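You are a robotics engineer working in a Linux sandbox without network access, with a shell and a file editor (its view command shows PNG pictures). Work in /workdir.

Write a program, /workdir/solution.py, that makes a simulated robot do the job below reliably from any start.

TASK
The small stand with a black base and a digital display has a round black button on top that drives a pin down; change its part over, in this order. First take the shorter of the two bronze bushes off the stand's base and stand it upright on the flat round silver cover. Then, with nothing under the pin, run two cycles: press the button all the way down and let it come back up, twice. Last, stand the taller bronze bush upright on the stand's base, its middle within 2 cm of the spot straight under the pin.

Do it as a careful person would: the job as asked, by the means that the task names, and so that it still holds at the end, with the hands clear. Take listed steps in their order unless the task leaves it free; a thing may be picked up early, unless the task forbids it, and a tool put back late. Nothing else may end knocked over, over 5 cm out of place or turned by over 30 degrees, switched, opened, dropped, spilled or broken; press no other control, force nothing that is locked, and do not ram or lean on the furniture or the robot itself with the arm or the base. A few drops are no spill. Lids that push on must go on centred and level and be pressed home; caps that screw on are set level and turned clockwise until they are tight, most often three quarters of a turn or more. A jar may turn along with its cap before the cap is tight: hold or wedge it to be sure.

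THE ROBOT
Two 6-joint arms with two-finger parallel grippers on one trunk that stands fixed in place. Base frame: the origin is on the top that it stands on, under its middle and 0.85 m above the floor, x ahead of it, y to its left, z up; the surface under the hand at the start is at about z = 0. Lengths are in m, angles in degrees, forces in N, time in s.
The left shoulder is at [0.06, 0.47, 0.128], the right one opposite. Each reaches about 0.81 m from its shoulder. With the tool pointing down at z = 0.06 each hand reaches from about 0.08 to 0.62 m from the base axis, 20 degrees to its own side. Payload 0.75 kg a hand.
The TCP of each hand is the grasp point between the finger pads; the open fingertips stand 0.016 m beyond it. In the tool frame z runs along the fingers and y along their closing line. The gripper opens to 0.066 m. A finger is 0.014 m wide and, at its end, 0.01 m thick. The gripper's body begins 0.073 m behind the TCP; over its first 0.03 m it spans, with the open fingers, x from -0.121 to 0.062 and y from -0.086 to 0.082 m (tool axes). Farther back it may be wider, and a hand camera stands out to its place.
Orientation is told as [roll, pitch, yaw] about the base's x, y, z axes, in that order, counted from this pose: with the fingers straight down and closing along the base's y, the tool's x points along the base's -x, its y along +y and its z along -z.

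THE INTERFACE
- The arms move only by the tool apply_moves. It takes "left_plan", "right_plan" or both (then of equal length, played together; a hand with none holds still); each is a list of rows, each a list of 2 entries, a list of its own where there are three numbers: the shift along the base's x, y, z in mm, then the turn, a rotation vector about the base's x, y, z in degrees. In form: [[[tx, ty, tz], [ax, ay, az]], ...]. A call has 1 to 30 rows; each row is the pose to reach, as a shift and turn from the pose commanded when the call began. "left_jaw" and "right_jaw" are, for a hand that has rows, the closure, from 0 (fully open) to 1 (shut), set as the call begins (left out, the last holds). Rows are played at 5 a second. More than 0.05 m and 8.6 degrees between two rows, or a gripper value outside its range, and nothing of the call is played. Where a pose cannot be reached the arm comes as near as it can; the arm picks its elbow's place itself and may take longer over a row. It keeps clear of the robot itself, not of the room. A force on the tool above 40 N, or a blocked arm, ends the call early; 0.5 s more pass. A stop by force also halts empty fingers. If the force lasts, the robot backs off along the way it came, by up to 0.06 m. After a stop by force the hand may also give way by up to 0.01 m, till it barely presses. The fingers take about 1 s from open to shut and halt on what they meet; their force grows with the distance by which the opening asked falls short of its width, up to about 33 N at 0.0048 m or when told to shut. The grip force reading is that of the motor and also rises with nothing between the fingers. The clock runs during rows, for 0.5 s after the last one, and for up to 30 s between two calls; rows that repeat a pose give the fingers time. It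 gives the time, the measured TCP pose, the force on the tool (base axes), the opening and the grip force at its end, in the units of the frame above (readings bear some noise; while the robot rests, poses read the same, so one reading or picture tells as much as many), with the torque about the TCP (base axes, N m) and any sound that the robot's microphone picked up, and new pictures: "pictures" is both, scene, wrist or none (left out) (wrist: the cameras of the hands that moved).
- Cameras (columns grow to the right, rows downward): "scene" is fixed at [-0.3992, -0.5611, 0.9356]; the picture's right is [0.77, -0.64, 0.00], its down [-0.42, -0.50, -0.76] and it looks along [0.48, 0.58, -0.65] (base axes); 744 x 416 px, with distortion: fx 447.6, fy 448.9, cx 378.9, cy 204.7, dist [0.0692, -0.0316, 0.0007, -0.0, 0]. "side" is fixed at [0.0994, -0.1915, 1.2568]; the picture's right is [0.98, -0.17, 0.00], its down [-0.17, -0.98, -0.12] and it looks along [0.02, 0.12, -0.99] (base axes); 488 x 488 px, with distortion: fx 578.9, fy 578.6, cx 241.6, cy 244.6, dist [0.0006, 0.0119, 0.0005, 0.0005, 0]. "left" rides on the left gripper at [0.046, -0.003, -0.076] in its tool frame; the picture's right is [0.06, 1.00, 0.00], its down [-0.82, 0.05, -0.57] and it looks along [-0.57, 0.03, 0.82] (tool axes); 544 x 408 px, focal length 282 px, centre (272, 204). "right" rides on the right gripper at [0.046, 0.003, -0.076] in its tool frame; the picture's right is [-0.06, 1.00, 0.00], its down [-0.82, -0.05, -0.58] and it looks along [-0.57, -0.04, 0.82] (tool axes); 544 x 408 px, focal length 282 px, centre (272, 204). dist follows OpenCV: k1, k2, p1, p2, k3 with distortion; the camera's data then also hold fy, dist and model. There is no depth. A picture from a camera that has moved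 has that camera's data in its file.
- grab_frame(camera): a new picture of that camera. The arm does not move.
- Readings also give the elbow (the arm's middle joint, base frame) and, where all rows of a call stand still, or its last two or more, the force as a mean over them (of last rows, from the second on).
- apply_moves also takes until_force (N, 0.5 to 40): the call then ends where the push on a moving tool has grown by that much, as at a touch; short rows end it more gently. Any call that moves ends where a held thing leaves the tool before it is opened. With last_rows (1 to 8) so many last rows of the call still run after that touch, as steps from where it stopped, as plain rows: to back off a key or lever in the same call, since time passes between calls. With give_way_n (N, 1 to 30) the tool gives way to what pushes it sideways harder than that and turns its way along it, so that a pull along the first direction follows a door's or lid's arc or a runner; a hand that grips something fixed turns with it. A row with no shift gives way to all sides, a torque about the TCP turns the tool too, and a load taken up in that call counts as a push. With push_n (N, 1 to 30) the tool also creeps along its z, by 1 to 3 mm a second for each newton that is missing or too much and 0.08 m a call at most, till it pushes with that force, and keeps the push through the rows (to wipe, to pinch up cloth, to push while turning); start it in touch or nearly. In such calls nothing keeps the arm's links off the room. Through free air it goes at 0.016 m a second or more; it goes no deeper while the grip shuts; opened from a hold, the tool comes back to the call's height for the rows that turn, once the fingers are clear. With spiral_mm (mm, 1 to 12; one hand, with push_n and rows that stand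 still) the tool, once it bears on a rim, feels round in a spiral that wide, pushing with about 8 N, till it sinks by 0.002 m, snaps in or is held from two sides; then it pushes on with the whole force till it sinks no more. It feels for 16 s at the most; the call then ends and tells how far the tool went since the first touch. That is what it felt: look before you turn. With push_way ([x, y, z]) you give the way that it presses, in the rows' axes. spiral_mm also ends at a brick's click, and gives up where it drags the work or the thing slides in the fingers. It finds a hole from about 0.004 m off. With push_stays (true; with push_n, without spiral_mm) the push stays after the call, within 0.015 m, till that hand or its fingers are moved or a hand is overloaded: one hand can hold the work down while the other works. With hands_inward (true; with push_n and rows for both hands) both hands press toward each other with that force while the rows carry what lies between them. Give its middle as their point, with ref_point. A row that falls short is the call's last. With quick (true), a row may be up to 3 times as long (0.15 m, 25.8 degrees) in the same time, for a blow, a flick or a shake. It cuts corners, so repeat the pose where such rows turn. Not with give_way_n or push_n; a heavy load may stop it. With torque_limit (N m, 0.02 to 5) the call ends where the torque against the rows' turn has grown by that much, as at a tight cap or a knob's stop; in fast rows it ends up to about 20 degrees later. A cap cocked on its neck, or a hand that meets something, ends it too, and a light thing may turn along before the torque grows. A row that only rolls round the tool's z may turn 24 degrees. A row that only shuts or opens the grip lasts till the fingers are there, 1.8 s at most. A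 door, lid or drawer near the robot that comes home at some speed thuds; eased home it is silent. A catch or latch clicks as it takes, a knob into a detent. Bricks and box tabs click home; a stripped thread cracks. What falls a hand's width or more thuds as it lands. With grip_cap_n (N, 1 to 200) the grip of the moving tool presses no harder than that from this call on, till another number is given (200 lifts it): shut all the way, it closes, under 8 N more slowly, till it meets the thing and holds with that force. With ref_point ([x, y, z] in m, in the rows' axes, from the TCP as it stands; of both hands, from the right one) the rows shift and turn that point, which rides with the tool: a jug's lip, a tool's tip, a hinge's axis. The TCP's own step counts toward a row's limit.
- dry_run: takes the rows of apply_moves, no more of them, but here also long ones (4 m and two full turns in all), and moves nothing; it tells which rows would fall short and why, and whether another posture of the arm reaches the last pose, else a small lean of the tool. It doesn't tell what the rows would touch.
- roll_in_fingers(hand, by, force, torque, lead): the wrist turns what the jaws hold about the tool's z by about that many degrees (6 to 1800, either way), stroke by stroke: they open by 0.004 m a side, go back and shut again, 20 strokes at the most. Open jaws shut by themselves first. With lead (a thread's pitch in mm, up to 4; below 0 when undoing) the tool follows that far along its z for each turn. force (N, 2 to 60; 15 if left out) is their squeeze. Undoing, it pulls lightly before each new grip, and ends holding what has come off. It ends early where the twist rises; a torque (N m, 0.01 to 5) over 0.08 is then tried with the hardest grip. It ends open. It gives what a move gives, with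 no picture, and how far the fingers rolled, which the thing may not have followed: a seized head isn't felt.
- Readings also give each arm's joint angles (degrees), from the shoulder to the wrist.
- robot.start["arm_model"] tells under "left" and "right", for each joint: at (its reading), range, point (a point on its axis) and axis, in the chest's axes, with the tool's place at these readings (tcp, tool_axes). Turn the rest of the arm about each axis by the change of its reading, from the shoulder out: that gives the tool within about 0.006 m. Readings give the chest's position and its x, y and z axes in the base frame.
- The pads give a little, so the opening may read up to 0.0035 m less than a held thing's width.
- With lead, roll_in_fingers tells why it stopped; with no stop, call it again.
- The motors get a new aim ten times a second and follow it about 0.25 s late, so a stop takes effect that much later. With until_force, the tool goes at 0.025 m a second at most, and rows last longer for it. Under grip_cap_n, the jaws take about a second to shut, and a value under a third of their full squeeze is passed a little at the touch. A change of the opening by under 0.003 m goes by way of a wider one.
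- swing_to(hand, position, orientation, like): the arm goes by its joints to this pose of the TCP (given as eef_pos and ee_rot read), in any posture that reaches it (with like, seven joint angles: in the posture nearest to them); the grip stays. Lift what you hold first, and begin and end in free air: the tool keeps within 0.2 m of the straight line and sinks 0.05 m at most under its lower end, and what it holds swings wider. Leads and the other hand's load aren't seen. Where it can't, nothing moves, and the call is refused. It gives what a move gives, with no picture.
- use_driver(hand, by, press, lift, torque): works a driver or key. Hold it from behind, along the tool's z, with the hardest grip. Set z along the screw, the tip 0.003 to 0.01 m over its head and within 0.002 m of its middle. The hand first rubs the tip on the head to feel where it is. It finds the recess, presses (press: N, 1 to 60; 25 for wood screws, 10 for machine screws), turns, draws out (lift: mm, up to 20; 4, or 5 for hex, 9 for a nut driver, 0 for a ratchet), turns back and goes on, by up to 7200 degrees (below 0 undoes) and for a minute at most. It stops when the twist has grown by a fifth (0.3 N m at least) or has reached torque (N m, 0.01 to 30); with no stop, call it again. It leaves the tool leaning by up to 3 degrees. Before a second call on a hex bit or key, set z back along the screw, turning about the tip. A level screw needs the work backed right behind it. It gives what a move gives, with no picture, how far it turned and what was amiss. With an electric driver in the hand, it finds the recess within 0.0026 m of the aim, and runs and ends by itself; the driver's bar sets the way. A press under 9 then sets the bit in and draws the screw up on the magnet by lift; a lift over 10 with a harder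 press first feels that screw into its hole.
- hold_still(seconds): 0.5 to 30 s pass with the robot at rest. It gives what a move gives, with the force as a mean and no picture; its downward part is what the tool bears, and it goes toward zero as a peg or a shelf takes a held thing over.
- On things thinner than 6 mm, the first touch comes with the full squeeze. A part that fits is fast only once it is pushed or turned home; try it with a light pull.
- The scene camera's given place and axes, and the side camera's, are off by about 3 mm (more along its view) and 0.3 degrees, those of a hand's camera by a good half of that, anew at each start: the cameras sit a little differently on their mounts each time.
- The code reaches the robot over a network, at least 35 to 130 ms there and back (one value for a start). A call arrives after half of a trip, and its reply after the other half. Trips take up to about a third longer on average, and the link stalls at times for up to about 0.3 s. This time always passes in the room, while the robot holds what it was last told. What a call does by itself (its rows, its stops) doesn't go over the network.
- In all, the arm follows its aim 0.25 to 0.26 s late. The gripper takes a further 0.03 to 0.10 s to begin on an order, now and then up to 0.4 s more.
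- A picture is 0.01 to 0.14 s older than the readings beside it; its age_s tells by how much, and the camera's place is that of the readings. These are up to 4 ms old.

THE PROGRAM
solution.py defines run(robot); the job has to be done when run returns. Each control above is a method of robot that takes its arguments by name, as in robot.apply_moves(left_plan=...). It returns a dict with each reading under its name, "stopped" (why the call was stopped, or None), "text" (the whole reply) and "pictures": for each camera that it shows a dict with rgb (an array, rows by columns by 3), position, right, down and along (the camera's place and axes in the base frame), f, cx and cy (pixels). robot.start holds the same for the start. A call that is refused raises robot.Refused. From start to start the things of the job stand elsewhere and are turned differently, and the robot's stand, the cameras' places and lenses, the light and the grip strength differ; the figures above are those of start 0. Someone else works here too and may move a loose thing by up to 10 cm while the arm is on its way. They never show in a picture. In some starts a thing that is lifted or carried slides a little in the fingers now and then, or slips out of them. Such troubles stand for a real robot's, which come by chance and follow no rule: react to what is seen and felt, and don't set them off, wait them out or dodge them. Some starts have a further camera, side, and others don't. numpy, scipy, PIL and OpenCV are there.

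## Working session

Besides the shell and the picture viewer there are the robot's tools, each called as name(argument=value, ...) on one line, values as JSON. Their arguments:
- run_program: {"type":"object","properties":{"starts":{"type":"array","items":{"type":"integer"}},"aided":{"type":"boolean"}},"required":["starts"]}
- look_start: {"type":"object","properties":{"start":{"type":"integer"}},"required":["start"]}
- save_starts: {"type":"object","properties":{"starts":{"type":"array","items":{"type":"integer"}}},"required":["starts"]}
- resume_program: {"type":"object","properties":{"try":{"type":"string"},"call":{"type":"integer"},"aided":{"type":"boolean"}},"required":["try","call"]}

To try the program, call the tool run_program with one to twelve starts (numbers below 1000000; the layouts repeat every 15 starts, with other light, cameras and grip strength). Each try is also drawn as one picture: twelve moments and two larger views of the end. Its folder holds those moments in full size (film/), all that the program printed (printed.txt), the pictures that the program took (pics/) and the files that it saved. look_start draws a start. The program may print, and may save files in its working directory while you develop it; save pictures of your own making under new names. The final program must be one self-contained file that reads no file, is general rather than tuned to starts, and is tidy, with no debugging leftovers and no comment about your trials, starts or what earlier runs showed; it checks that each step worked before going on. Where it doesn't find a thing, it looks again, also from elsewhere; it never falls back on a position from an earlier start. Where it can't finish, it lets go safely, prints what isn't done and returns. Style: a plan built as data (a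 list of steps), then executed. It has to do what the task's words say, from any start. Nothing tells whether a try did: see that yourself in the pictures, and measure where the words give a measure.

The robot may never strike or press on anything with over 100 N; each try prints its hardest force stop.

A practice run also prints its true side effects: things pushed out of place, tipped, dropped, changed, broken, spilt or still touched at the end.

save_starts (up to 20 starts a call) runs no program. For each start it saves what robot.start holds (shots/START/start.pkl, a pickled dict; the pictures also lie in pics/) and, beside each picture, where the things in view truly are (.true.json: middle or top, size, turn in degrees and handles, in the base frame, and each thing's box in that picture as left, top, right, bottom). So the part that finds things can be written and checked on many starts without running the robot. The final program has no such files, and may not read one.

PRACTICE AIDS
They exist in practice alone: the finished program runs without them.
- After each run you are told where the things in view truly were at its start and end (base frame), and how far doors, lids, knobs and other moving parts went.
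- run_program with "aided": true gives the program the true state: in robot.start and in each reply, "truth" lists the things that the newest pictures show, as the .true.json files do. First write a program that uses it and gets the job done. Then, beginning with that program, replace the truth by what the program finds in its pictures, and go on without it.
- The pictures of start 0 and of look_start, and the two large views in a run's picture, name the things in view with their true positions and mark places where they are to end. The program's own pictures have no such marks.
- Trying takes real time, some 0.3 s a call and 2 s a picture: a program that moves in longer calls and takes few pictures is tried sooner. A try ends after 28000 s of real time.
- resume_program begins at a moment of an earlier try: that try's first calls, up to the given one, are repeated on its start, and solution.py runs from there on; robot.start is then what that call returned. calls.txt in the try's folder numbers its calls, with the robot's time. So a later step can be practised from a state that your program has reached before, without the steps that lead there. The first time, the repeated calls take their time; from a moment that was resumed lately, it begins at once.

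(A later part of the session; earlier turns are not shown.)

run_program(starts=[420,421,422,423,424,425,426,427,428,429,430,431])

```text
start 420: the program ran to its end; ended at 320 s after 187 calls; force stops 0; side effects: none; picture: runs/036_start420/film.png
truly, at the start (base frame, m): bronze bush middle [0.33, -0.074, 0.061], turned -90.0 degrees; bearing cover middle [0.035, -0.184, 0.006], turned 162.0 degrees; gauge plunger middle [0.333, -0.074, 0.203], slid to -0.0 (shut 0.0, open 0.07); bronze bush middle [0.069, 0.074, 0.025], turned 87.0 degrees; gauge table top [0.333, -0.074, 0.045], turned 180.0 degrees; metal ring middle [0.39, 0.325, 0.135], turned -100.0 degrees; metal ring middle [0.39, 0.65, 0.135], turned -86.0 degrees; twenty-eighth bench conveyor roller middle [0.39, 0.47, 0.044], turned to 0.0 degrees (shut 0.0, open 360.0); twenty-ninth bench conveyor roller middle [0.39, 0.424, 0.044], turned to -0.0 degrees (shut 0.0, open 360.0); twenty-seventh bench conveyor roller middle [0.39, 0.515, 0.044], turned to 0.0 degrees (shut 0.0, open 360.0); bench scale middle [0.372, -0.469, 0.03], turned -90.0 degrees; thirtieth bench conveyor roller middle [0.39, 0.378, 0.044], turned to -0.0 degrees (shut 0.0, open 360.0); twenty-sixth bench conveyor roller middle [0.39, 0.561, 0.044], turned to 0.0 degrees (shut 0.0, open 360.0); tare button middle [0.207, -0.544, 0.042], slid to -0.0 (shut 0.0, open 0.002); thirty-first bench conveyor roller middle [0.39, 0.332, 0.044], turned to -0.0 degrees (shut 0.0, open 360.0); twenty-fifth bench conveyor roller middle [0.39, 0.607, 0.044], turned to 0.0 degrees (shut 0.0, open 360.0)
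truly, at the end (base frame, m): bronze bush middle [0.029, -0.178, 0.028], turned -68.0 degrees; bearing cover middle [0.035, -0.184, 0.006], turned 162.0 degrees; gauge plunger middle [0.333, -0.074, 0.203], slid to -0.0 (shut 0.0, open 0.07); bronze bush middle [0.336, -0.07, 0.07], turned 0.0 degrees; gauge table top [0.333, -0.074, 0.045], turned 180.0 degrees; metal ring middle [0.39, 0.325, 0.135], turned -100.0 degrees; metal ring middle [0.39, 0.65, 0.135], turned -86.0 degrees; twenty-eighth bench conveyor roller middle [0.39, 0.47, 0.044], turned to 0.0 degrees (shut 0.0, open 360.0); twenty-ninth bench conveyor roller middle [0.39, 0.424, 0.044], turned to -0.0 degrees (shut 0.0, open 360.0); twenty-seventh bench conveyor roller middle [0.39, 0.515, 0.044], turned to 0.0 degrees (shut 0.0, open 360.0); thirtieth bench conveyor roller middle [0.39, 0.378, 0.044], turned to -0.0 degrees (shut 0.0, open 360.0); twenty-sixth bench conveyor roller middle [0.39, 0.561, 0.044], turned to 0.0 degrees (shut 0.0, open 360.0); thirty-first bench conveyor roller middle [0.39, 0.332, 0.044], turned to -0.0 degrees (shut 0.0, open 360.0); twenty-fifth bench conveyor roller middle [0.39, 0.607, 0.044], turned to 0.0 degrees (shut 0.0, open 360.0); thirty-second bench conveyor roller middle [0.39, 0.287, 0.044], turned to -0.0 degrees (shut 0.0, open 360.0); twenty-fourth bench conveyor roller middle [0.39, 0.653, 0.044], turned to 0.0 degrees (shut 0.0, open 360.0)
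truly, parts that move: gauge plunger slides from 0 (shut) to 70 (open) mm: -0 at the start, -0 to 70 on the way, -0 at the end; twenty-eighth bench conveyor roller turns from 0 (shut) to 360 (open) degrees: 0 at the start, 0 to 0 on the way, 0 at the end; twenty-ninth bench conveyor roller turns from 0 (shut) to 360 (open) degrees: -0 at the start, -0 to -0 on the way, -0 at the end; twenty-seventh bench conveyor roller turns from 0 (shut) to 360 (open) degrees: 0 at the start, 0 to 0 on the way, 0 at the end; thirtieth bench conveyor roller turns from 0 (shut) to 360 (open) degrees: -0 at the start, -0 to -0 on the way, -0 at the end; twenty-sixth bench conveyor roller turns from 0 (shut) to 360 (open) degrees: 0 at the start, 0 to 0 on the way, 0 at the end; tare button slides from 0 (shut) to 2 (open) mm: -0 at the start, -0 to -0 on the way, -0 at the end; thirty-first bench conveyor roller turns from 0 (shut) to 360 (open) degrees: -0 at the start, -0 to -0 on the way, -0 at the end
Done: stand the shorter bush on the cover
Done: run the first cycle
Done: run the second cycle
Done: stand the taller bush under the pin
Done: clear the hands and check both bushes

start 421: the program ran to its end; ended at 285 s after 199 calls; force stops 0; side effects: none; picture: runs/036_start421/film.png
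truly, at the start (base frame, m): bronze bush middle [0.33, -0.284, 0.061], turned -90.0 degrees; bearing cover middle [0.152, -0.283, 0.006], turned -146.0 degrees; gauge plunger middle [0.333, -0.284, 0.203], slid to -0.0 (shut 0.0, open 0.07); bronze bush middle [0.135, -0.099, 0.025], turned -42.0 degrees; gauge table top [0.333, -0.284, 0.045], turned 180.0 degrees; metal ring middle [0.39, 0.55, 0.135], turned -86.0 degrees; twenty-sixth bench conveyor roller middle [0.39, 0.461, 0.044], turned to 0.0 degrees (shut 0.0, open 360.0); twenty-fifth bench conveyor roller middle [0.39, 0.507, 0.044], turned to 0.0 degrees (shut 0.0, open 360.0); twenty-seventh bench conveyor roller middle [0.39, 0.415, 0.044], turned to 0.0 degrees (shut 0.0, open 360.0); twenty-fourth bench conveyor roller middle [0.39, 0.553, 0.044], turned to 0.0 degrees (shut 0.0, open 360.0); twenty-eighth bench conveyor roller middle [0.39, 0.37, 0.044], turned to 0.0 degrees (shut 0.0, open 360.0); metal ring middle [0.39, 0.225, 0.135], turned -100.0 degrees; twenty-third bench conveyor roller middle [0.39, 0.598, 0.044], turned to 0.0 degrees (shut 0.0, open 360.0); twenty-ninth bench conveyor roller middle [0.39, 0.324, 0.044], turned to -0.0 degrees (shut 0.0, open 360.0); height gauge middle [0.38, -0.284, 0.143], turned -90.0 degrees; twenty-second bench conveyor roller middle [0.39, 0.644, 0.044], turned to 0.0 degrees (shut 0.0, open 360.0)
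truly, at the end (base frame, m): bronze bush middle [0.157, -0.284, 0.028], turned -103.0 degrees; bearing cover middle [0.152, -0.283, 0.006], turned -146.0 degrees; gauge plunger middle [0.333, -0.284, 0.203], slid to -0.0 (shut 0.0, open 0.07); bronze bush middle [0.332, -0.279, 0.07], turned -81.0 degrees; gauge table top [0.333, -0.284, 0.045], turned -180.0 degrees; metal ring middle [0.39, 0.55, 0.135], turned -86.0 degrees; twenty-sixth bench conveyor roller middle [0.39, 0.461, 0.044], turned to 0.0 degrees (shut 0.0, open 360.0); twenty-fifth bench conveyor roller middle [0.39, 0.507, 0.044], turned to 0.0 degrees (shut 0.0, open 360.0); twenty-seventh bench conveyor roller middle [0.39, 0.415, 0.044], turned to 0.0 degrees (shut 0.0, open 360.0); twenty-fourth bench conveyor roller middle [0.39, 0.553, 0.044], turned to 0.0 degrees (shut 0.0, open 360.0); twenty-eighth bench conveyor roller middle [0.39, 0.37, 0.044], turned to 0.0 degrees (shut 0.0, open 360.0); metal ring middle [0.39, 0.225, 0.135], turned -100.0 degrees; twenty-third bench conveyor roller middle [0.39, 0.598, 0.044], turned to 0.0 degrees (shut 0.0, open 360.0); twenty-ninth bench conveyor roller middle [0.39, 0.324, 0.044], turned to -0.0 degrees (shut 0.0, open 360.0); twenty-second bench conveyor roller middle [0.39, 0.644, 0.044], turned to 0.0 degrees (shut 0.0, open 360.0); thirtieth bench conveyor roller middle [0.39, 0.278, 0.044], turned to -0.0 degrees (shut 0.0, open 360.0)
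truly, parts that move: gauge plunger slides from 0 (shut) to 70 (open) mm: -0 at the start, -0 to 70 on the way, -0 at the end; twenty-sixth bench conveyor roller turns from 0 (shut) to 360 (open) degrees: 0 at the start, 0 to 0 on the way, 0 at the end; twenty-fifth bench conveyor roller turns from 0 (shut) to 360 (open) degrees: 0 at the start, 0 to 0 on the way, 0 at the end; twenty-seventh bench conveyor roller turns from 0 (shut) to 360 (open) degrees: 0 at the start, 0 to 0 on the way, 0 at the end; twenty-fourth bench conveyor roller turns from 0 (shut) to 360 (open) degrees: 0 at the start, 0 to 0 on the way, 0 at the end; twenty-eighth bench conveyor roller turns from 0 (shut) to 360 (open) degrees: 0 at the start, 0 to 0 on the way, 0 at the end; twenty-third bench conveyor roller turns from 0 (shut) to 360 (open) degrees: 0 at the start, 0 to 0 on the way, 0 at the end; twenty-ninth bench conveyor roller turns from 0 (shut) to 360 (open) degrees: -0 at the start, -0 to -0 on the way, -0 at the end
Trouble: the shorter bush lies otherwise than planned
Done: stand the shorter bush on the cover
Done: run the first cycle
Done: run the second cycle
Done: stand the taller bush under the pin
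Done: clear the hands and check both bushes

start 422: the program ran to its end; ended at 653 s after 366 calls; force stops 0; side effects: none; picture: runs/036_start422/film.png
truly, at the start (base frame, m): bronze bush middle [0.368, -0.14, 0.061], turned -90.0 degrees; bearing cover middle [0.093, -0.244, 0.006], turned 179.0 degrees; gauge plunger middle [0.371, -0.14, 0.203], slid to -0.0 (shut 0.0, open 0.07); bronze bush middle [0.173, -0.089, 0.025], turned 82.0 degrees; gauge table top [0.371, -0.14, 0.045], turned 180.0 degrees; metal ring middle [0.39, 0.325, 0.135], turned -100.0 degrees; metal ring middle [0.39, 0.65, 0.135], turned -86.0 degrees; twenty-eighth bench conveyor roller middle [0.39, 0.47, 0.044], turned to 0.0 degrees (shut 0.0, open 360.0); twenty-ninth bench conveyor roller middle [0.39, 0.424, 0.044], turned to -0.0 degrees (shut 0.0, open 360.0); twenty-seventh bench conveyor roller middle [0.39, 0.515, 0.044], turned to 0.0 degrees (shut 0.0, open 360.0); thirtieth bench conveyor roller middle [0.39, 0.378, 0.044], turned to -0.0 degrees (shut 0.0, open 360.0); twenty-sixth bench conveyor roller middle [0.39, 0.561, 0.044], turned to 0.0 degrees (shut 0.0, open 360.0); bench scale middle [0.41, -0.535, 0.03], turned -90.0 degrees; tare button middle [0.245, -0.61, 0.042], slid to -0.0 (shut 0.0, open 0.002); thirty-first bench conveyor roller middle [0.39, 0.332, 0.044], turned to -0.0 degrees (shut 0.0, open 360.0); twenty-fifth bench conveyor roller middle [0.39, 0.607, 0.044], turned to 0.0 degrees (shut 0.0, open 360.0)
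truly, at the end (base frame, m): bronze bush middle [0.099, -0.242, 0.028], turned 54.0 degrees; bearing cover middle [0.093, -0.244, 0.006], turned 179.0 degrees; gauge plunger middle [0.371, -0.14, 0.203], slid to -0.0 (shut 0.0, open 0.07); bronze bush middle [0.374, -0.136, 0.07], turned 62.0 degrees; gauge table top [0.371, -0.14, 0.045], turned 180.0 degrees; metal ring middle [0.39, 0.325, 0.135], turned -100.0 degrees; metal ring middle [0.39, 0.65, 0.135], turned -86.0 degrees; twenty-eighth bench conveyor roller middle [0.39, 0.47, 0.044], turned to 0.0 degrees (shut 0.0, open 360.0); tare button middle [0.245, -0.61, 0.042], slid to -0.0 (shut 0.0, open 0.002); twenty-ninth bench conveyor roller middle [0.39, 0.424, 0.044], turned to -0.0 degrees (shut 0.0, open 360.0); twenty-seventh bench conveyor roller middle [0.39, 0.515, 0.044], turned to 0.0 degrees (shut 0.0, open 360.0); thirtieth bench conveyor roller middle [0.39, 0.378, 0.044], turned to -0.0 degrees (shut 0.0, open 360.0); twenty-sixth bench conveyor roller middle [0.39, 0.561, 0.044], turned to 0.0 degrees (shut 0.0, open 360.0); bench scale middle [0.41, -0.535, 0.03], turned -90.0 degrees; thirty-first bench conveyor roller middle [0.39, 0.332, 0.044], turned to -0.0 degrees (shut 0.0, open 360.0)
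truly, parts that move: gauge plunger slides from 0 (shut) to 70 (open) mm: -0 at the start, -0 to 70 on the way, -0 at the end; twenty-eighth bench conveyor roller turns from 0 (shut) to 360 (open) degrees: 0 at the start, 0 to 0 on the way, 0 at the end; twenty-ninth bench conveyor roller turns from 0 (shut) to 360 (open) degrees: -0 at the start, -0 to -0 on the way, -0 at the end; twenty-seventh bench conveyor roller turns from 0 (shut) to 360 (open) degrees: 0 at the start, 0 to 0 on the way, 0 at the end; thirtieth bench conveyor roller turns from 0 (shut) to 360 (open) degrees: -0 at the start, -0 to -0 on the way, -0 at the end; twenty-sixth bench conveyor roller turns from 0 (shut) to 360 (open) degrees: 0 at the start, 0 to 0 on the way, 0 at the end; tare button slides from 0 (shut) to 2 (open) mm: -0 at the start, -0 to -0 on the way, -0 at the end; thirty-first bench conveyor roller turns from 0 (shut) to 360 (open) degrees: -0 at the start, -0 to -0 on the way, -0 at the end
Trouble: the right hand was stopped in row 1 (right hand): the held thing left the tool; the commanded pose is now the measured one
Done: stand the shorter bush on the cover
Done: run the first cycle
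Done: run the second cycle
Trouble: the right hand was stopped in row 11 (right hand): the held thing left the tool; the commanded pose is now the measured one
Done: stand the taller bush under the pin
Done: clear the hands and check both bushes

start 423: the program ran to its end; ended at 219 s after 140 calls; force stops 0; side effects: none; picture: runs/036_start423/film.png
truly, at the start (base frame, m): bronze bush middle [0.33, -0.065, 0.061], turned -90.0 degrees; bearing cover middle [0.117, -0.171, 0.006], turned -9.0 degrees; gauge plunger middle [0.333, -0.065, 0.203], slid to -0.0 (shut 0.0, open 0.07); bronze bush middle [0.061, 0.137, 0.025], turned -2.0 degrees; gauge table top [0.333, -0.065, 0.045], turned 180.0 degrees; metal ring middle [0.39, 0.325, 0.135], turned -100.0 degrees; metal ring middle [0.39, 0.65, 0.135], turned -86.0 degrees; twenty-eighth bench conveyor roller middle [0.39, 0.47, 0.044], turned to 0.0 degrees (shut 0.0, open 360.0); twenty-seventh bench conveyor roller middle [0.39, 0.515, 0.044], turned to 0.0 degrees (shut 0.0, open 360.0); twenty-ninth bench conveyor roller middle [0.39, 0.424, 0.044], turned to -0.0 degrees (shut 0.0, open 360.0); bench scale middle [0.372, -0.46, 0.03], turned -90.0 degrees; tare button middle [0.207, -0.535, 0.042], slid to -0.0 (shut 0.0, open 0.002); twenty-sixth bench conveyor roller middle [0.39, 0.561, 0.044], turned to 0.0 degrees (shut 0.0, open 360.0); thirtieth bench conveyor roller middle [0.39, 0.378, 0.044], turned to -0.0 degrees (shut 0.0, open 360.0); twenty-fifth bench conveyor roller middle [0.39, 0.607, 0.044], turned to 0.0 degrees (shut 0.0, open 360.0); thirty-first bench conveyor roller middle [0.39, 0.332, 0.044], turned to -0.0 degrees (shut 0.0, open 360.0)
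truly, at the end (base frame, m): bronze bush middle [0.119, -0.17, 0.028], turned -90.0 degrees; bearing cover middle [0.117, -0.171, 0.006], turned -9.0 degrees; gauge plunger middle [0.333, -0.065, 0.203], slid to -0.0 (shut 0.0, open 0.07); bronze bush middle [0.336, -0.066, 0.07], turned 9.0 degrees; gauge table top [0.333, -0.065, 0.045], turned 180.0 degrees; metal ring middle [0.39, 0.325, 0.135], turned -100.0 degrees; metal ring middle [0.39, 0.65, 0.135], turned -86.0 degrees; tare button middle [0.207, -0.535, 0.042], slid to -0.0 (shut 0.0, open 0.002); twenty-eighth bench conveyor roller middle [0.39, 0.47, 0.044], turned to 0.0 degrees (shut 0.0, open 360.0); twenty-seventh bench conveyor roller middle [0.39, 0.515, 0.044], turned to 0.0 degrees (shut 0.0, open 360.0); twenty-ninth bench conveyor roller middle [0.39, 0.424, 0.044], turned to -0.0 degrees (shut 0.0, open 360.0); twenty-sixth bench conveyor roller middle [0.39, 0.561, 0.044], turned to 0.0 degrees (shut 0.0, open 360.0); bench scale middle [0.372, -0.46, 0.03], turned -90.0 degrees; thirtieth bench conveyor roller middle [0.39, 0.378, 0.044], turned to -0.0 degrees (shut 0.0, open 360.0); twenty-fifth bench conveyor roller middle [0.39, 0.607, 0.044], turned to 0.0 degrees (shut 0.0, open 360.0)
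truly, parts that move: gauge plunger slides from 0 (shut) to 70 (open) mm: -0 at the start, -0 to 70 on the way, -0 at the end; twenty-eighth bench conveyor roller turns from 0 (shut) to 360 (open) degrees: 0 at the start, 0 to 0 on the way, 0 at the end; twenty-seventh bench conveyor roller turns from 0 (shut) to 360 (open) degrees: 0 at the start, 0 to 0 on the way, 0 at the end; twenty-ninth bench conveyor roller turns from 0 (shut) to 360 (open) degrees: -0 at the start, -0 to -0 on the way, -0 at the end; tare button slides from 0 (shut) to 2 (open) mm: -0 at the start, -0 to -0 on the way, -0 at the end; twenty-sixth bench conveyor roller turns from 0 (shut) to 360 (open) degrees: 0 at the start, 0 to 0 on the way, 0 at the end; thirtieth bench conveyor roller turns from 0 (shut) to 360 (open) degrees: -0 at the start, -0 to -0 on the way, -0 at the end; twenty-fifth bench conveyor roller turns from 0 (shut) to 360 (open) degrees: 0 at the start, 0 to 0 on the way, 0 at the end
Done: stand the shorter bush on the cover
Done: run the first cycle
Done: run the second cycle
Done: stand the taller bush under the pin
Done: clear the hands and check both bushes

start 424: the program ran to its end; ended at 186 s after 125 calls; force stops 0; side effects: none; picture: runs/036_start424/film.png
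truly, at the start (base frame, m): bronze bush middle [0.33, -0.115, 0.061], turned -90.0 degrees; bearing cover middle [0.162, -0.206, 0.006], turned 169.0 degrees; gauge plunger middle [0.333, -0.115, 0.203], slid to -0.0 (shut 0.0, open 0.07); bronze bush middle [0.091, -0.074, 0.025], turned -2.0 degrees; gauge table top [0.333, -0.115, 0.045], turned 180.0 degrees; metal ring middle [0.39, 0.425, 0.135], turned -100.0 degrees; thirtieth bench conveyor roller middle [0.39, 0.478, 0.044], turned to -0.0 degrees (shut 0.0, open 360.0); thirty-first bench conveyor roller middle [0.39, 0.432, 0.044], turned to -0.0 degrees (shut 0.0, open 360.0); twenty-ninth bench conveyor roller middle [0.39, 0.524, 0.044], turned to -0.0 degrees (shut 0.0, open 360.0); bench scale middle [0.372, -0.51, 0.03], turned -90.0 degrees; thirty-second bench conveyor roller middle [0.39, 0.387, 0.044], turned to -0.0 degrees (shut 0.0, open 360.0); twenty-eighth bench conveyor roller middle [0.39, 0.57, 0.044], turned to 0.0 degrees (shut 0.0, open 360.0); tare button middle [0.207, -0.585, 0.042], slid to -0.0 (shut 0.0, open 0.002); thirty-third bench conveyor roller middle [0.39, 0.341, 0.044], turned to -0.0 degrees (shut 0.0, open 360.0); twenty-seventh bench conveyor roller middle [0.39, 0.615, 0.044], turned to 0.0 degrees (shut 0.0, open 360.0); thirty-fourth bench conveyor roller middle [0.39, 0.295, 0.044], turned to 0.0 degrees (shut 0.0, open 360.0)
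truly, at the end (base frame, m): bronze bush middle [0.163, -0.207, 0.028], turned -90.0 degrees; bearing cover middle [0.162, -0.206, 0.006], turned 169.0 degrees; gauge plunger middle [0.333, -0.115, 0.203], slid to -0.0 (shut 0.0, open 0.07); bronze bush middle [0.335, -0.112, 0.07], turned -62.0 degrees; gauge table top [0.333, -0.115, 0.045], turned 180.0 degrees; metal ring middle [0.39, 0.425, 0.135], turned -100.0 degrees; thirtieth bench conveyor roller middle [0.39, 0.478, 0.044], turned to -0.0 degrees (shut 0.0, open 360.0); thirty-first bench conveyor roller middle [0.39, 0.432, 0.044], turned to -0.0 degrees (shut 0.0, open 360.0); twenty-ninth bench conveyor roller middle [0.39, 0.524, 0.044], turned to -0.0 degrees (shut 0.0, open 360.0); thirty-second bench conveyor roller middle [0.39, 0.387, 0.044], turned to -0.0 degrees (shut 0.0, open 360.0); twenty-eighth bench conveyor roller middle [0.39, 0.57, 0.044], turned to 0.0 degrees (shut 0.0, open 360.0); thirty-third bench conveyor roller middle [0.39, 0.341, 0.044], turned to -0.0 degrees (shut 0.0, open 360.0); twenty-seventh bench conveyor roller middle [0.39, 0.615, 0.044], turned to 0.0 degrees (shut 0.0, open 360.0); thirty-fourth bench conveyor roller middle [0.39, 0.295, 0.044], turned to 0.0 degrees (shut 0.0, open 360.0); metal ring middle [0.39, 0.75, 0.135], turned -86.0 degrees; twenty-sixth bench conveyor roller middle [0.39, 0.661, 0.044], turned to 0.0 degrees (shut 0.0, open 360.0)
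truly, parts that move: gauge plunger slides from 0 (shut) to 70 (open) mm: -0 at the start, -0 to 70 on the way, -0 at the end; thirtieth bench conveyor roller turns from 0 (shut) to 360 (open) degrees: -0 at the start, -0 to -0 on the way, -0 at the end; thirty-first bench conveyor roller turns from 0 (shut) to 360 (open) degrees: -0 at the start, -0 to -0 on the way, -0 at the end; twenty-ninth bench conveyor roller turns from 0 (shut) to 360 (open) degrees: -0 at the start, -0 to -0 on the way, -0 at the end; thirty-second bench conveyor roller turns from 0 (shut) to 360 (open) degrees: -0 at the start, -0 to -0 on the way, -0 at the end; twenty-eighth bench conveyor roller turns from 0 (shut) to 360 (open) degrees: 0 at the start, 0 to 0 on the way, 0 at the end; tare button slides from 0 (shut) to 2 (open) mm: -0 at the start, -0 to -0 on the way, -0 at the end; thirty-third bench conveyor roller turns from 0 (shut) to 360 (open) degrees: -0 at the start, -0 to -0 on the way, -0 at the end
Done: stand the shorter bush on the cover
Done: run the first cycle
Done: run the second cycle
Done: stand the taller bush under the pin
Done: clear the hands and check both bushes

start 425: the program ran to its end; ended at 212 s after 130 calls; force stops 0; side effects: none; picture: runs/036_start425/film.png
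truly, at the start (base frame, m): bronze bush middle [0.33, -0.088, 0.061], turned -90.0 degrees; bearing cover middle [0.048, -0.237, 0.006], turned -129.0 degrees; gauge plunger middle [0.333, -0.088, 0.203], slid to -0.0 (shut 0.0, open 0.07); bronze bush middle [0.151, -0.005, 0.025], turned 81.0 degrees; gauge table top [0.333, -0.088, 0.045], turned 180.0 degrees; metal ring middle [0.39, 0.325, 0.135], turned -100.0 degrees; metal ring middle [0.39, 0.65, 0.135], turned -86.0 degrees; twenty-eighth bench conveyor roller middle [0.39, 0.47, 0.044], turned to 0.0 degrees (shut 0.0, open 360.0); twenty-seventh bench conveyor roller middle [0.39, 0.515, 0.044], turned to 0.0 degrees (shut 0.0, open 360.0); twenty-ninth bench conveyor roller middle [0.39, 0.424, 0.044], turned to -0.0 degrees (shut 0.0, open 360.0); bench scale middle [0.372, -0.483, 0.03], turned -90.0 degrees; twenty-sixth bench conveyor roller middle [0.39, 0.561, 0.044], turned to 0.0 degrees (shut 0.0, open 360.0); thirtieth bench conveyor roller middle [0.39, 0.378, 0.044], turned to -0.0 degrees (shut 0.0, open 360.0); tare button middle [0.207, -0.558, 0.042], slid to -0.0 (shut 0.0, open 0.002); twenty-fifth bench conveyor roller middle [0.39, 0.607, 0.044], turned to 0.0 degrees (shut 0.0, open 360.0); thirty-first bench conveyor roller middle [0.39, 0.332, 0.044], turned to -0.0 degrees (shut 0.0, open 360.0)
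truly, at the end (base frame, m): bronze bush middle [0.05, -0.236, 0.028], turned -69.0 degrees; bearing cover middle [0.048, -0.237, 0.006], turned -129.0 degrees; gauge plunger middle [0.333, -0.088, 0.203], slid to -0.0 (shut 0.0, open 0.07); bronze bush middle [0.334, -0.086, 0.07], turned -10.0 degrees; gauge table top [0.333, -0.088, 0.045], turned 180.0 degrees; metal ring middle [0.39, 0.325, 0.135], turned -100.0 degrees; metal ring middle [0.39, 0.65, 0.135], turned -86.0 degrees; twenty-eighth bench conveyor roller middle [0.39, 0.47, 0.044], turned to 0.0 degrees (shut 0.0, open 360.0); twenty-seventh bench conveyor roller middle [0.39, 0.515, 0.044], turned to 0.0 degrees (shut 0.0, open 360.0); twenty-ninth bench conveyor roller middle [0.39, 0.424, 0.044], turned to -0.0 degrees (shut 0.0, open 360.0); twenty-sixth bench conveyor roller middle [0.39, 0.561, 0.044], turned to 0.0 degrees (shut 0.0, open 360.0); thirtieth bench conveyor roller middle [0.39, 0.378, 0.044], turned to -0.0 degrees (shut 0.0, open 360.0); twenty-fifth bench conveyor roller middle [0.39, 0.607, 0.044], turned to 0.0 degrees (shut 0.0, open 360.0); thirty-first bench conveyor roller middle [0.39, 0.332, 0.044], turned to -0.0 degrees (shut 0.0, open 360.0); twenty-fourth bench conveyor roller middle [0.39, 0.653, 0.044], turned to 0.0 degrees (shut 0.0, open 360.0); thirty-second bench conveyor roller middle [0.39, 0.287, 0.044], turned to -0.0 degrees (shut 0.0, open 360.0)
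truly, parts that move: gauge plunger slides from 0 (shut) to 70 (open) mm: -0 at the start, -0 to 70 on the way, -0 at the end; twenty-eighth bench conveyor roller turns from 0 (shut) to 360 (open) degrees: 0 at the start, 0 to 0 on the way, 0 at the end; twenty-seventh bench conveyor roller turns from 0 (shut) to 360 (open) degrees: 0 at the start, 0 to 0 on the way, 0 at the end; twenty-ninth bench conveyor roller turns from 0 (shut) to 360 (open) degrees: -0 at the start, -0 to -0 on the way, -0 at the end; twenty-sixth bench conveyor roller turns from 0 (shut) to 360 (open) degrees: 0 at the start, 0 to 0 on the way, 0 at the end; thirtieth bench conveyor roller turns from 0 (shut) to 360 (open) degrees: -0 at the start, -0 to -0 on the way, -0 at the end; tare button slides from 0 (shut) to 2 (open) mm: -0 at the start, -0 to -0 on the way, -0 at the end; twenty-fifth bench conveyor roller turns from 0 (shut) to 360 (open) degrees: 0 at the start, 0 to 0 on the way, 0 at the end
Done: stand the shorter bush on the cover
Done: run the first cycle
Done: run the second cycle
Done: stand the taller bush under the pin
Done: clear the hands and check both bushes

start 426: the program ran to its end; ended at 274 s after 178 calls; force stops 0; side effects: none; picture: runs/036_start426/film.png
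truly, at the start (base frame, m): bronze bush middle [0.33, 0.073, 0.061], turned -90.0 degrees; bearing cover middle [0.151, 0.032, 0.006], turned -12.0 degrees; gauge plunger middle [0.333, 0.073, 0.203], slid to -0.0 (shut 0.0, open 0.07); bronze bush middle [0.054, 0.165, 0.025], turned -176.0 degrees; gauge table top [0.333, 0.073, 0.045], turned 180.0 degrees; metal ring middle [0.39, 0.425, 0.135], turned -100.0 degrees; thirtieth bench conveyor roller middle [0.39, 0.478, 0.044], turned to -0.0 degrees (shut 0.0, open 360.0); thirty-first bench conveyor roller middle [0.39, 0.432, 0.044], turned to -0.0 degrees (shut 0.0, open 360.0); twenty-ninth bench conveyor roller middle [0.39, 0.524, 0.044], turned to -0.0 degrees (shut 0.0, open 360.0); thirty-second bench conveyor roller middle [0.39, 0.387, 0.044], turned to -0.0 degrees (shut 0.0, open 360.0); twenty-eighth bench conveyor roller middle [0.39, 0.57, 0.044], turned to 0.0 degrees (shut 0.0, open 360.0); thirty-third bench conveyor roller middle [0.39, 0.341, 0.044], turned to -0.0 degrees (shut 0.0, open 360.0); twenty-seventh bench conveyor roller middle [0.39, 0.615, 0.044], turned to 0.0 degrees (shut 0.0, open 360.0); bench scale middle [0.372, -0.322, 0.03], turned -90.0 degrees; metal ring middle [0.39, 0.75, 0.135], turned -86.0 degrees; thirty-fourth bench conveyor roller middle [0.39, 0.295, 0.044], turned to 0.0 degrees (shut 0.0, open 360.0)
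truly, at the end (base frame, m): bronze bush middle [0.152, 0.028, 0.028], turned -140.0 degrees; bearing cover middle [0.151, 0.032, 0.006], turned -12.0 degrees; gauge plunger middle [0.333, 0.073, 0.203], slid to -0.0 (shut 0.0, open 0.07); bronze bush middle [0.342, 0.068, 0.07], turned -145.0 degrees; gauge table top [0.333, 0.073, 0.045], turned -180.0 degrees; metal ring middle [0.39, 0.425, 0.135], turned -100.0 degrees; bench scale middle [0.372, -0.322, 0.03], turned -90.0 degrees; thirtieth bench conveyor roller middle [0.39, 0.478, 0.044], turned to -0.0 degrees (shut 0.0, open 360.0); thirty-first bench conveyor roller middle [0.39, 0.432, 0.044], turned to -0.0 degrees (shut 0.0, open 360.0); twenty-ninth bench conveyor roller middle [0.39, 0.524, 0.044], turned to -0.0 degrees (shut 0.0, open 360.0); metal ring middle [0.39, 0.75, 0.135], turned -86.0 degrees; thirty-second bench conveyor roller middle [0.39, 0.387, 0.044], turned to -0.0 degrees (shut 0.0, open 360.0); twenty-eighth bench conveyor roller middle [0.39, 0.57, 0.044], turned to 0.0 degrees (shut 0.0, open 360.0); thirty-third bench conveyor roller middle [0.39, 0.341, 0.044], turned to -0.0 degrees (shut 0.0, open 360.0); twenty-seventh bench conveyor roller middle [0.39, 0.615, 0.044], turned to 0.0 degrees (shut 0.0, open 360.0)
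truly, parts that move: gauge plunger slides from 0 (shut) to 70 (open) mm: -0 at the start, -0 to 70 on the way, -0 at the end; thirtieth bench conveyor roller turns from 0 (shut) to 360 (open) degrees: -0 at the start, -0 to -0 on the way, -0 at the end; thirty-first bench conveyor roller turns from 0 (shut) to 360 (open) degrees: -0 at the start, -0 to -0 on the way, -0 at the end; twenty-ninth bench conveyor roller turns from 0 (shut) to 360 (open) degrees: -0 at the start, -0 to -0 on the way, -0 at the end; thirty-second bench conveyor roller turns from 0 (shut) to 360 (open) degrees: -0 at the start, -0 to -0 on the way, -0 at the end; twenty-eighth bench conveyor roller turns from 0 (shut) to 360 (open) degrees: 0 at the start, 0 to 0 on the way, 0 at the end; thirty-third bench conveyor roller turns from 0 (shut) to 360 (open) degrees: -0 at the start, -0 to -0 on the way, -0 at the end; twenty-seventh bench conveyor roller turns from 0 (shut) to 360 (open) degrees: 0 at the start, 0 to 0 on the way, 0 at the end
Done: stand the shorter bush on the cover
Done: run the first cycle
Done: run the second cycle
Done: stand the taller bush under the pin
Done: clear the hands and check both bushes

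start 427: the program ran to its end; ended at 215 s after 133 calls; force stops 0; side effects: none; picture: runs/036_start427/film.png
truly, at the start (base frame, m): bronze bush middle [0.33, -0.05, 0.061], turned -90.0 degrees; bearing cover middle [0.093, -0.175, 0.006], turned -161.0 degrees; gauge plunger middle [0.333, -0.05, 0.203], slid to -0.0 (shut 0.0, open 0.07); bronze bush middle [0.117, 0.087, 0.025], turned 23.0 degrees; gauge table top [0.333, -0.05, 0.045], turned 180.0 degrees; metal ring middle [0.39, 0.475, 0.135], turned -100.0 degrees; thirty-first bench conveyor roller middle [0.39, 0.482, 0.044], turned to -0.0 degrees (shut 0.0, open 360.0); thirty-second bench conveyor roller middle [0.39, 0.437, 0.044], turned to -0.0 degrees (shut 0.0, open 360.0); thirtieth bench conveyor roller middle [0.39, 0.528, 0.044], turned to -0.0 degrees (shut 0.0, open 360.0); bench scale middle [0.372, -0.445, 0.03], turned -90.0 degrees; tare button middle [0.207, -0.52, 0.042], slid to -0.0 (shut 0.0, open 0.002); thirty-third bench conveyor roller middle [0.39, 0.391, 0.044], turned to -0.0 degrees (shut 0.0, open 360.0); twenty-ninth bench conveyor roller middle [0.39, 0.574, 0.044], turned to -0.0 degrees (shut 0.0, open 360.0); thirty-fourth bench conveyor roller middle [0.39, 0.345, 0.044], turned to 0.0 degrees (shut 0.0, open 360.0); twenty-eighth bench conveyor roller middle [0.39, 0.62, 0.044], turned to 0.0 degrees (shut 0.0, open 360.0); track direction switch middle [0.335, 0.237, 0.073], turned to 0.0 degrees (shut 0.0, open 70.0)
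truly, at the end (base frame, m): bronze bush middle [0.096, -0.176, 0.028], turned -95.0 degrees; bearing cover middle [0.093, -0.175, 0.006], turned -161.0 degrees; gauge plunger middle [0.333, -0.05, 0.203], slid to -0.0 (shut 0.0, open 0.07); bronze bush middle [0.335, -0.054, 0.07], turned 62.0 degrees; gauge table top [0.333, -0.05, 0.045], turned 180.0 degrees; metal ring middle [0.39, 0.475, 0.135], turned -100.0 degrees; tare button middle [0.207, -0.52, 0.042], slid to -0.0 (shut 0.0, open 0.002); thirty-first bench conveyor roller middle [0.39, 0.482, 0.044], turned to -0.0 degrees (shut 0.0, open 360.0); thirty-second bench conveyor roller middle [0.39, 0.437, 0.044], turned to -0.0 degrees (shut 0.0, open 360.0); thirtieth bench conveyor roller middle [0.39, 0.528, 0.044], turned to -0.0 degrees (shut 0.0, open 360.0); thirty-third bench conveyor roller middle [0.39, 0.391, 0.044], turned to -0.0 degrees (shut 0.0, open 360.0); bench scale middle [0.372, -0.445, 0.03], turned -90.0 degrees; twenty-ninth bench conveyor roller middle [0.39, 0.574, 0.044], turned to -0.0 degrees (shut 0.0, open 360.0)
truly, parts that move: gauge plunger slides from 0 (shut) to 70 (open) mm: -0 at the start, -0 to 70 on the way, -0 at the end; thirty-first bench conveyor roller turns from 0 (shut) to 360 (open) degrees: -0 at the start, -0 to -0 on the way, -0 at the end; thirty-second bench conveyor roller turns from 0 (shut) to 360 (open) degrees: -0 at the start, -0 to -0 on the way, -0 at the end; thirtieth bench conveyor roller turns from 0 (shut) to 360 (open) degrees: -0 at the start, -0 to -0 on the way, -0 at the end; tare button slides from 0 (shut) to 2 (open) mm: -0 at the start, -0 to -0 on the way, -0 at the end; thirty-third bench conveyor roller turns from 0 (shut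) to 360 (open) degrees: -0 at the start, -0 to -0 on the way, -0 at the end; twenty-ninth bench conveyor roller turns from 0 (shut) to 360 (open) degrees: -0 at the start, -0 to -0 on the way, -0 at the end; thirty-fourth bench conveyor roller turns from 0 (shut) to 360 (open) degrees: 0 at the start, 0 to 0 on the way, 0 at the end
Done: stand the shorter bush on the cover
Done: run the first cycle
Done: run the second cycle
Done: stand the taller bush under the pin
Done: clear the hands and check both bushes

start 428: the program ran to its end; ended at 321 s after 171 calls; force stops 0; side effects: none; picture: runs/036_start428/film.png
truly, at the start (base frame, m): bronze bush middle [0.33, -0.13, 0.061], turned -90.0 degrees; bearing cover middle [0.044, -0.251, 0.006], turned -99.0 degrees; gauge plunger middle [0.333, -0.13, 0.203], slid to -0.0 (shut 0.0, open 0.07); bronze bush middle [0.071, -0.055, 0.025], turned -3.0 degrees; gauge table top [0.333, -0.13, 0.045], turned 180.0 degrees; metal ring middle [0.39, 0.425, 0.135], turned -100.0 degrees; thirtieth bench conveyor roller middle [0.39, 0.478, 0.044], turned to -0.0 degrees (shut 0.0, open 360.0); thirty-first bench conveyor roller middle [0.39, 0.432, 0.044], turned to -0.0 degrees (shut 0.0, open 360.0); twenty-ninth bench conveyor roller middle [0.39, 0.524, 0.044], turned to -0.0 degrees (shut 0.0, open 360.0); bench scale middle [0.372, -0.525, 0.03], turned -90.0 degrees; thirty-second bench conveyor roller middle [0.39, 0.387, 0.044], turned to -0.0 degrees (shut 0.0, open 360.0); twenty-eighth bench conveyor roller middle [0.39, 0.57, 0.044], turned to 0.0 degrees (shut 0.0, open 360.0); thirty-third bench conveyor roller middle [0.39, 0.341, 0.044], turned to -0.0 degrees (shut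 0.0, open 360.0); tare button middle [0.207, -0.6, 0.042], slid to -0.0 (shut 0.0, open 0.002); twenty-seventh bench conveyor roller middle [0.39, 0.615, 0.044], turned to 0.0 degrees (shut 0.0, open 360.0); thirty-fourth bench conveyor roller middle [0.39, 0.295, 0.044], turned to 0.0 degrees (shut 0.0, open 360.0)
truly, at the end (base frame, m): bronze bush middle [0.045, -0.247, 0.028], turned -79.0 degrees; bearing cover middle [0.044, -0.251, 0.006], turned -99.0 degrees; gauge plunger middle [0.333, -0.13, 0.203], slid to -0.0 (shut 0.0, open 0.07); bronze bush middle [0.335, -0.127, 0.07], turned -32.0 degrees; gauge table top [0.333, -0.13, 0.045], turned 180.0 degrees; metal ring middle [0.39, 0.425, 0.135], turned -100.0 degrees; thirtieth bench conveyor roller middle [0.39, 0.478, 0.044], turned to -0.0 degrees (shut 0.0, open 360.0); thirty-first bench conveyor roller middle [0.39, 0.432, 0.044], turned to -0.0 degrees (shut 0.0, open 360.0); twenty-ninth bench conveyor roller middle [0.39, 0.524, 0.044], turned to -0.0 degrees (shut 0.0, open 360.0); thirty-second bench conveyor roller middle [0.39, 0.387, 0.044], turned to -0.0 degrees (shut 0.0, open 360.0); twenty-eighth bench conveyor roller middle [0.39, 0.57, 0.044], turned to 0.0 degrees (shut 0.0, open 360.0); thirty-third bench conveyor roller middle [0.39, 0.341, 0.044], turned to -0.0 degrees (shut 0.0, open 360.0); twenty-seventh bench conveyor roller middle [0.39, 0.615, 0.044], turned to 0.0 degrees (shut 0.0, open 360.0); thirty-fourth bench conveyor roller middle [0.39, 0.295, 0.044], turned to 0.0 degrees (shut 0.0, open 360.0); metal ring middle [0.39, 0.75, 0.135], turned -86.0 degrees; twenty-sixth bench conveyor roller middle [0.39, 0.661, 0.044], turned to 0.0 degrees (shut 0.0, open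 360.0)
truly, parts that move: gauge plunger slides from 0 (shut) to 70 (open) mm: -0 at the start, -0 to 70 on the way, -0 at the end; thirtieth bench conveyor roller turns from 0 (shut) to 360 (open) degrees: -0 at the start, -0 to -0 on the way, -0 at the end; thirty-first bench conveyor roller turns from 0 (shut) to 360 (open) degrees: -0 at the start, -0 to -0 on the way, -0 at the end; twenty-ninth bench conveyor roller turns from 0 (shut) to 360 (open) degrees: -0 at the start, -0 to -0 on the way, -0 at the end; thirty-second bench conveyor roller turns from 0 (shut) to 360 (open) degrees: -0 at the start, -0 to -0 on the way, -0 at the end; twenty-eighth bench conveyor roller turns from 0 (shut) to 360 (open) degrees: 0 at the start, 0 to 0 on the way, 0 at the end; thirty-third bench conveyor roller turns from 0 (shut) to 360 (open) degrees: -0 at the start, -0 to -0 on the way, -0 at the end; tare button slides from 0 (shut) to 2 (open) mm: -0 at the start, -0 to -0 on the way, -0 at the end
Done: stand the shorter bush on the cover
Done: run the first cycle
Done: run the second cycle
Trouble: the taller bush lies otherwise than planned
Trouble: the taller bush lies otherwise than planned
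Done: stand the taller bush under the pin
Done: clear the hands and check both bushes

start 429: the program ran to its end; ended at 224 s after 168 calls; force stops 0; side effects: none; picture: runs/036_start429/film.png
truly, at the start (base frame, m): bronze bush middle [0.33, -0.17, 0.061], turned -90.0 degrees; bearing cover middle [0.088, -0.186, 0.006], turned 175.0 degrees; gauge plunger middle [0.333, -0.17, 0.203], slid to -0.0 (shut 0.0, open 0.07); bronze bush middle [0.127, -0.069, 0.025], turned -48.0 degrees; gauge table top [0.333, -0.17, 0.045], turned 180.0 degrees; metal ring middle [0.39, 0.55, 0.135], turned -86.0 degrees; twenty-sixth bench conveyor roller middle [0.39, 0.461, 0.044], turned to 0.0 degrees (shut 0.0, open 360.0); twenty-fifth bench conveyor roller middle [0.39, 0.507, 0.044], turned to 0.0 degrees (shut 0.0, open 360.0); twenty-seventh bench conveyor roller middle [0.39, 0.415, 0.044], turned to 0.0 degrees (shut 0.0, open 360.0); twenty-fourth bench conveyor roller middle [0.39, 0.553, 0.044], turned to 0.0 degrees (shut 0.0, open 360.0); twenty-eighth bench conveyor roller middle [0.39, 0.37, 0.044], turned to 0.0 degrees (shut 0.0, open 360.0); metal ring middle [0.39, 0.225, 0.135], turned -100.0 degrees; bench scale middle [0.372, -0.565, 0.03], turned -90.0 degrees; twenty-third bench conveyor roller middle [0.39, 0.598, 0.044], turned to 0.0 degrees (shut 0.0, open 360.0); twenty-ninth bench conveyor roller middle [0.39, 0.324, 0.044], turned to -0.0 degrees (shut 0.0, open 360.0); tare button middle [0.207, -0.64, 0.042], slid to -0.0 (shut 0.0, open 0.002)
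truly, at the end (base frame, m): bronze bush middle [0.085, -0.205, 0.028], turned -71.0 degrees; bearing cover middle [0.083, -0.204, 0.006], turned 178.0 degrees; gauge plunger middle [0.333, -0.17, 0.203], slid to -0.0 (shut 0.0, open 0.07); bronze bush middle [0.333, -0.161, 0.07], turned -107.0 degrees; gauge table top [0.333, -0.17, 0.045], turned 180.0 degrees; metal ring middle [0.39, 0.55, 0.135], turned -86.0 degrees; twenty-sixth bench conveyor roller middle [0.39, 0.461, 0.044], turned to 0.0 degrees (shut 0.0, open 360.0); twenty-fifth bench conveyor roller middle [0.39, 0.507, 0.044], turned to 0.0 degrees (shut 0.0, open 360.0); twenty-seventh bench conveyor roller middle [0.39, 0.415, 0.044], turned to 0.0 degrees (shut 0.0, open 360.0); twenty-fourth bench conveyor roller middle [0.39, 0.553, 0.044], turned to 0.0 degrees (shut 0.0, open 360.0); twenty-eighth bench conveyor roller middle [0.39, 0.37, 0.044], turned to 0.0 degrees (shut 0.0, open 360.0); metal ring middle [0.39, 0.225, 0.135], turned -100.0 degrees; twenty-third bench conveyor roller middle [0.39, 0.598, 0.044], turned to 0.0 degrees (shut 0.0, open 360.0); twenty-ninth bench conveyor roller middle [0.39, 0.324, 0.044], turned to -0.0 degrees (shut 0.0, open 360.0); twenty-second bench conveyor roller middle [0.39, 0.644, 0.044], turned to 0.0 degrees (shut 0.0, open 360.0); thirtieth bench conveyor roller middle [0.39, 0.278, 0.044], turned to -0.0 degrees (shut 0.0, open 360.0)
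truly, parts that move: gauge plunger slides from 0 (shut) to 70 (open) mm: -0 at the start, -0 to 70 on the way, -0 at the end; twenty-sixth bench conveyor roller turns from 0 (shut) to 360 (open) degrees: 0 at the start, 0 to 0 on the way, 0 at the end; twenty-fifth bench conveyor roller turns from 0 (shut) to 360 (open) degrees: 0 at the start, 0 to 0 on the way, 0 at the end; twenty-seventh bench conveyor roller turns from 0 (shut) to 360 (open) degrees: 0 at the start, 0 to 0 on the way, 0 at the end; twenty-fourth bench conveyor roller turns from 0 (shut) to 360 (open) degrees: 0 at the start, 0 to 0 on the way, 0 at the end; twenty-eighth bench conveyor roller turns from 0 (shut) to 360 (open) degrees: 0 at the start, 0 to 0 on the way, 0 at the end; twenty-third bench conveyor roller turns from 0 (shut) to 360 (open) degrees: 0 at the start, 0 to 0 on the way, 0 at the end; twenty-ninth bench conveyor roller turns from 0 (shut) to 360 (open) degrees: -0 at the start, -0 to -0 on the way, -0 at the end
Done: stand the shorter bush on the cover
Done: run the first cycle
Done: run the second cycle
Done: stand the taller bush under the pin
Done: clear the hands and check both bushes

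start 430: the program ran to its end; ended at 501 s after 262 calls; force stops 0; side effects: none; picture: runs/036_start430/film.png
truly, at the start (base frame, m): bronze bush middle [0.33, -0.176, 0.061], turned -90.0 degrees; bearing cover middle [0.067, -0.271, 0.006], turned 159.0 degrees; gauge plunger middle [0.333, -0.176, 0.203], slid to -0.0 (shut 0.0, open 0.07); bronze bush middle [0.052, -0.101, 0.025], turned 56.0 degrees; gauge table top [0.333, -0.176, 0.045], turned 180.0 degrees; metal ring middle [0.39, 0.375, 0.135], turned -100.0 degrees; twenty-ninth bench conveyor roller middle [0.39, 0.474, 0.044], turned to -0.0 degrees (shut 0.0, open 360.0); thirtieth bench conveyor roller middle [0.39, 0.428, 0.044], turned to -0.0 degrees (shut 0.0, open 360.0); twenty-eighth bench conveyor roller middle [0.39, 0.52, 0.044], turned to 0.0 degrees (shut 0.0, open 360.0); metal ring middle [0.39, 0.7, 0.135], turned -86.0 degrees; thirty-first bench conveyor roller middle [0.39, 0.382, 0.044], turned to -0.0 degrees (shut 0.0, open 360.0); twenty-seventh bench conveyor roller middle [0.39, 0.565, 0.044], turned to 0.0 degrees (shut 0.0, open 360.0); bench scale middle [0.372, -0.571, 0.03], turned -90.0 degrees; thirty-second bench conveyor roller middle [0.39, 0.337, 0.044], turned to -0.0 degrees (shut 0.0, open 360.0); twenty-sixth bench conveyor roller middle [0.39, 0.611, 0.044], turned to 0.0 degrees (shut 0.0, open 360.0); thirty-third bench conveyor roller middle [0.39, 0.291, 0.044], turned to -0.0 degrees (shut 0.0, open 360.0)
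truly, at the end (base frame, m): bronze bush middle [0.068, -0.27, 0.028], turned 57.0 degrees; bearing cover middle [0.067, -0.271, 0.006], turned 159.0 degrees; gauge plunger middle [0.333, -0.176, 0.203], slid to -0.0 (shut 0.0, open 0.07); bronze bush middle [0.337, -0.174, 0.07], turned -12.0 degrees; gauge table top [0.333, -0.176, 0.045], turned 180.0 degrees; metal ring middle [0.39, 0.375, 0.135], turned -100.0 degrees; metal ring middle [0.39, 0.7, 0.135], turned -86.0 degrees; twenty-ninth bench conveyor roller middle [0.39, 0.474, 0.044], turned to -0.0 degrees (shut 0.0, open 360.0); thirtieth bench conveyor roller middle [0.39, 0.428, 0.044], turned to -0.0 degrees (shut 0.0, open 360.0); twenty-eighth bench conveyor roller middle [0.39, 0.52, 0.044], turned to 0.0 degrees (shut 0.0, open 360.0); thirty-first bench conveyor roller middle [0.39, 0.382, 0.044], turned to -0.0 degrees (shut 0.0, open 360.0); twenty-seventh bench conveyor roller middle [0.39, 0.565, 0.044], turned to 0.0 degrees (shut 0.0, open 360.0); bench scale middle [0.372, -0.571, 0.03], turned -90.0 degrees; thirty-second bench conveyor roller middle [0.39, 0.337, 0.044], turned to -0.0 degrees (shut 0.0, open 360.0); twenty-sixth bench conveyor roller middle [0.39, 0.611, 0.044], turned to 0.0 degrees (shut 0.0, open 360.0)
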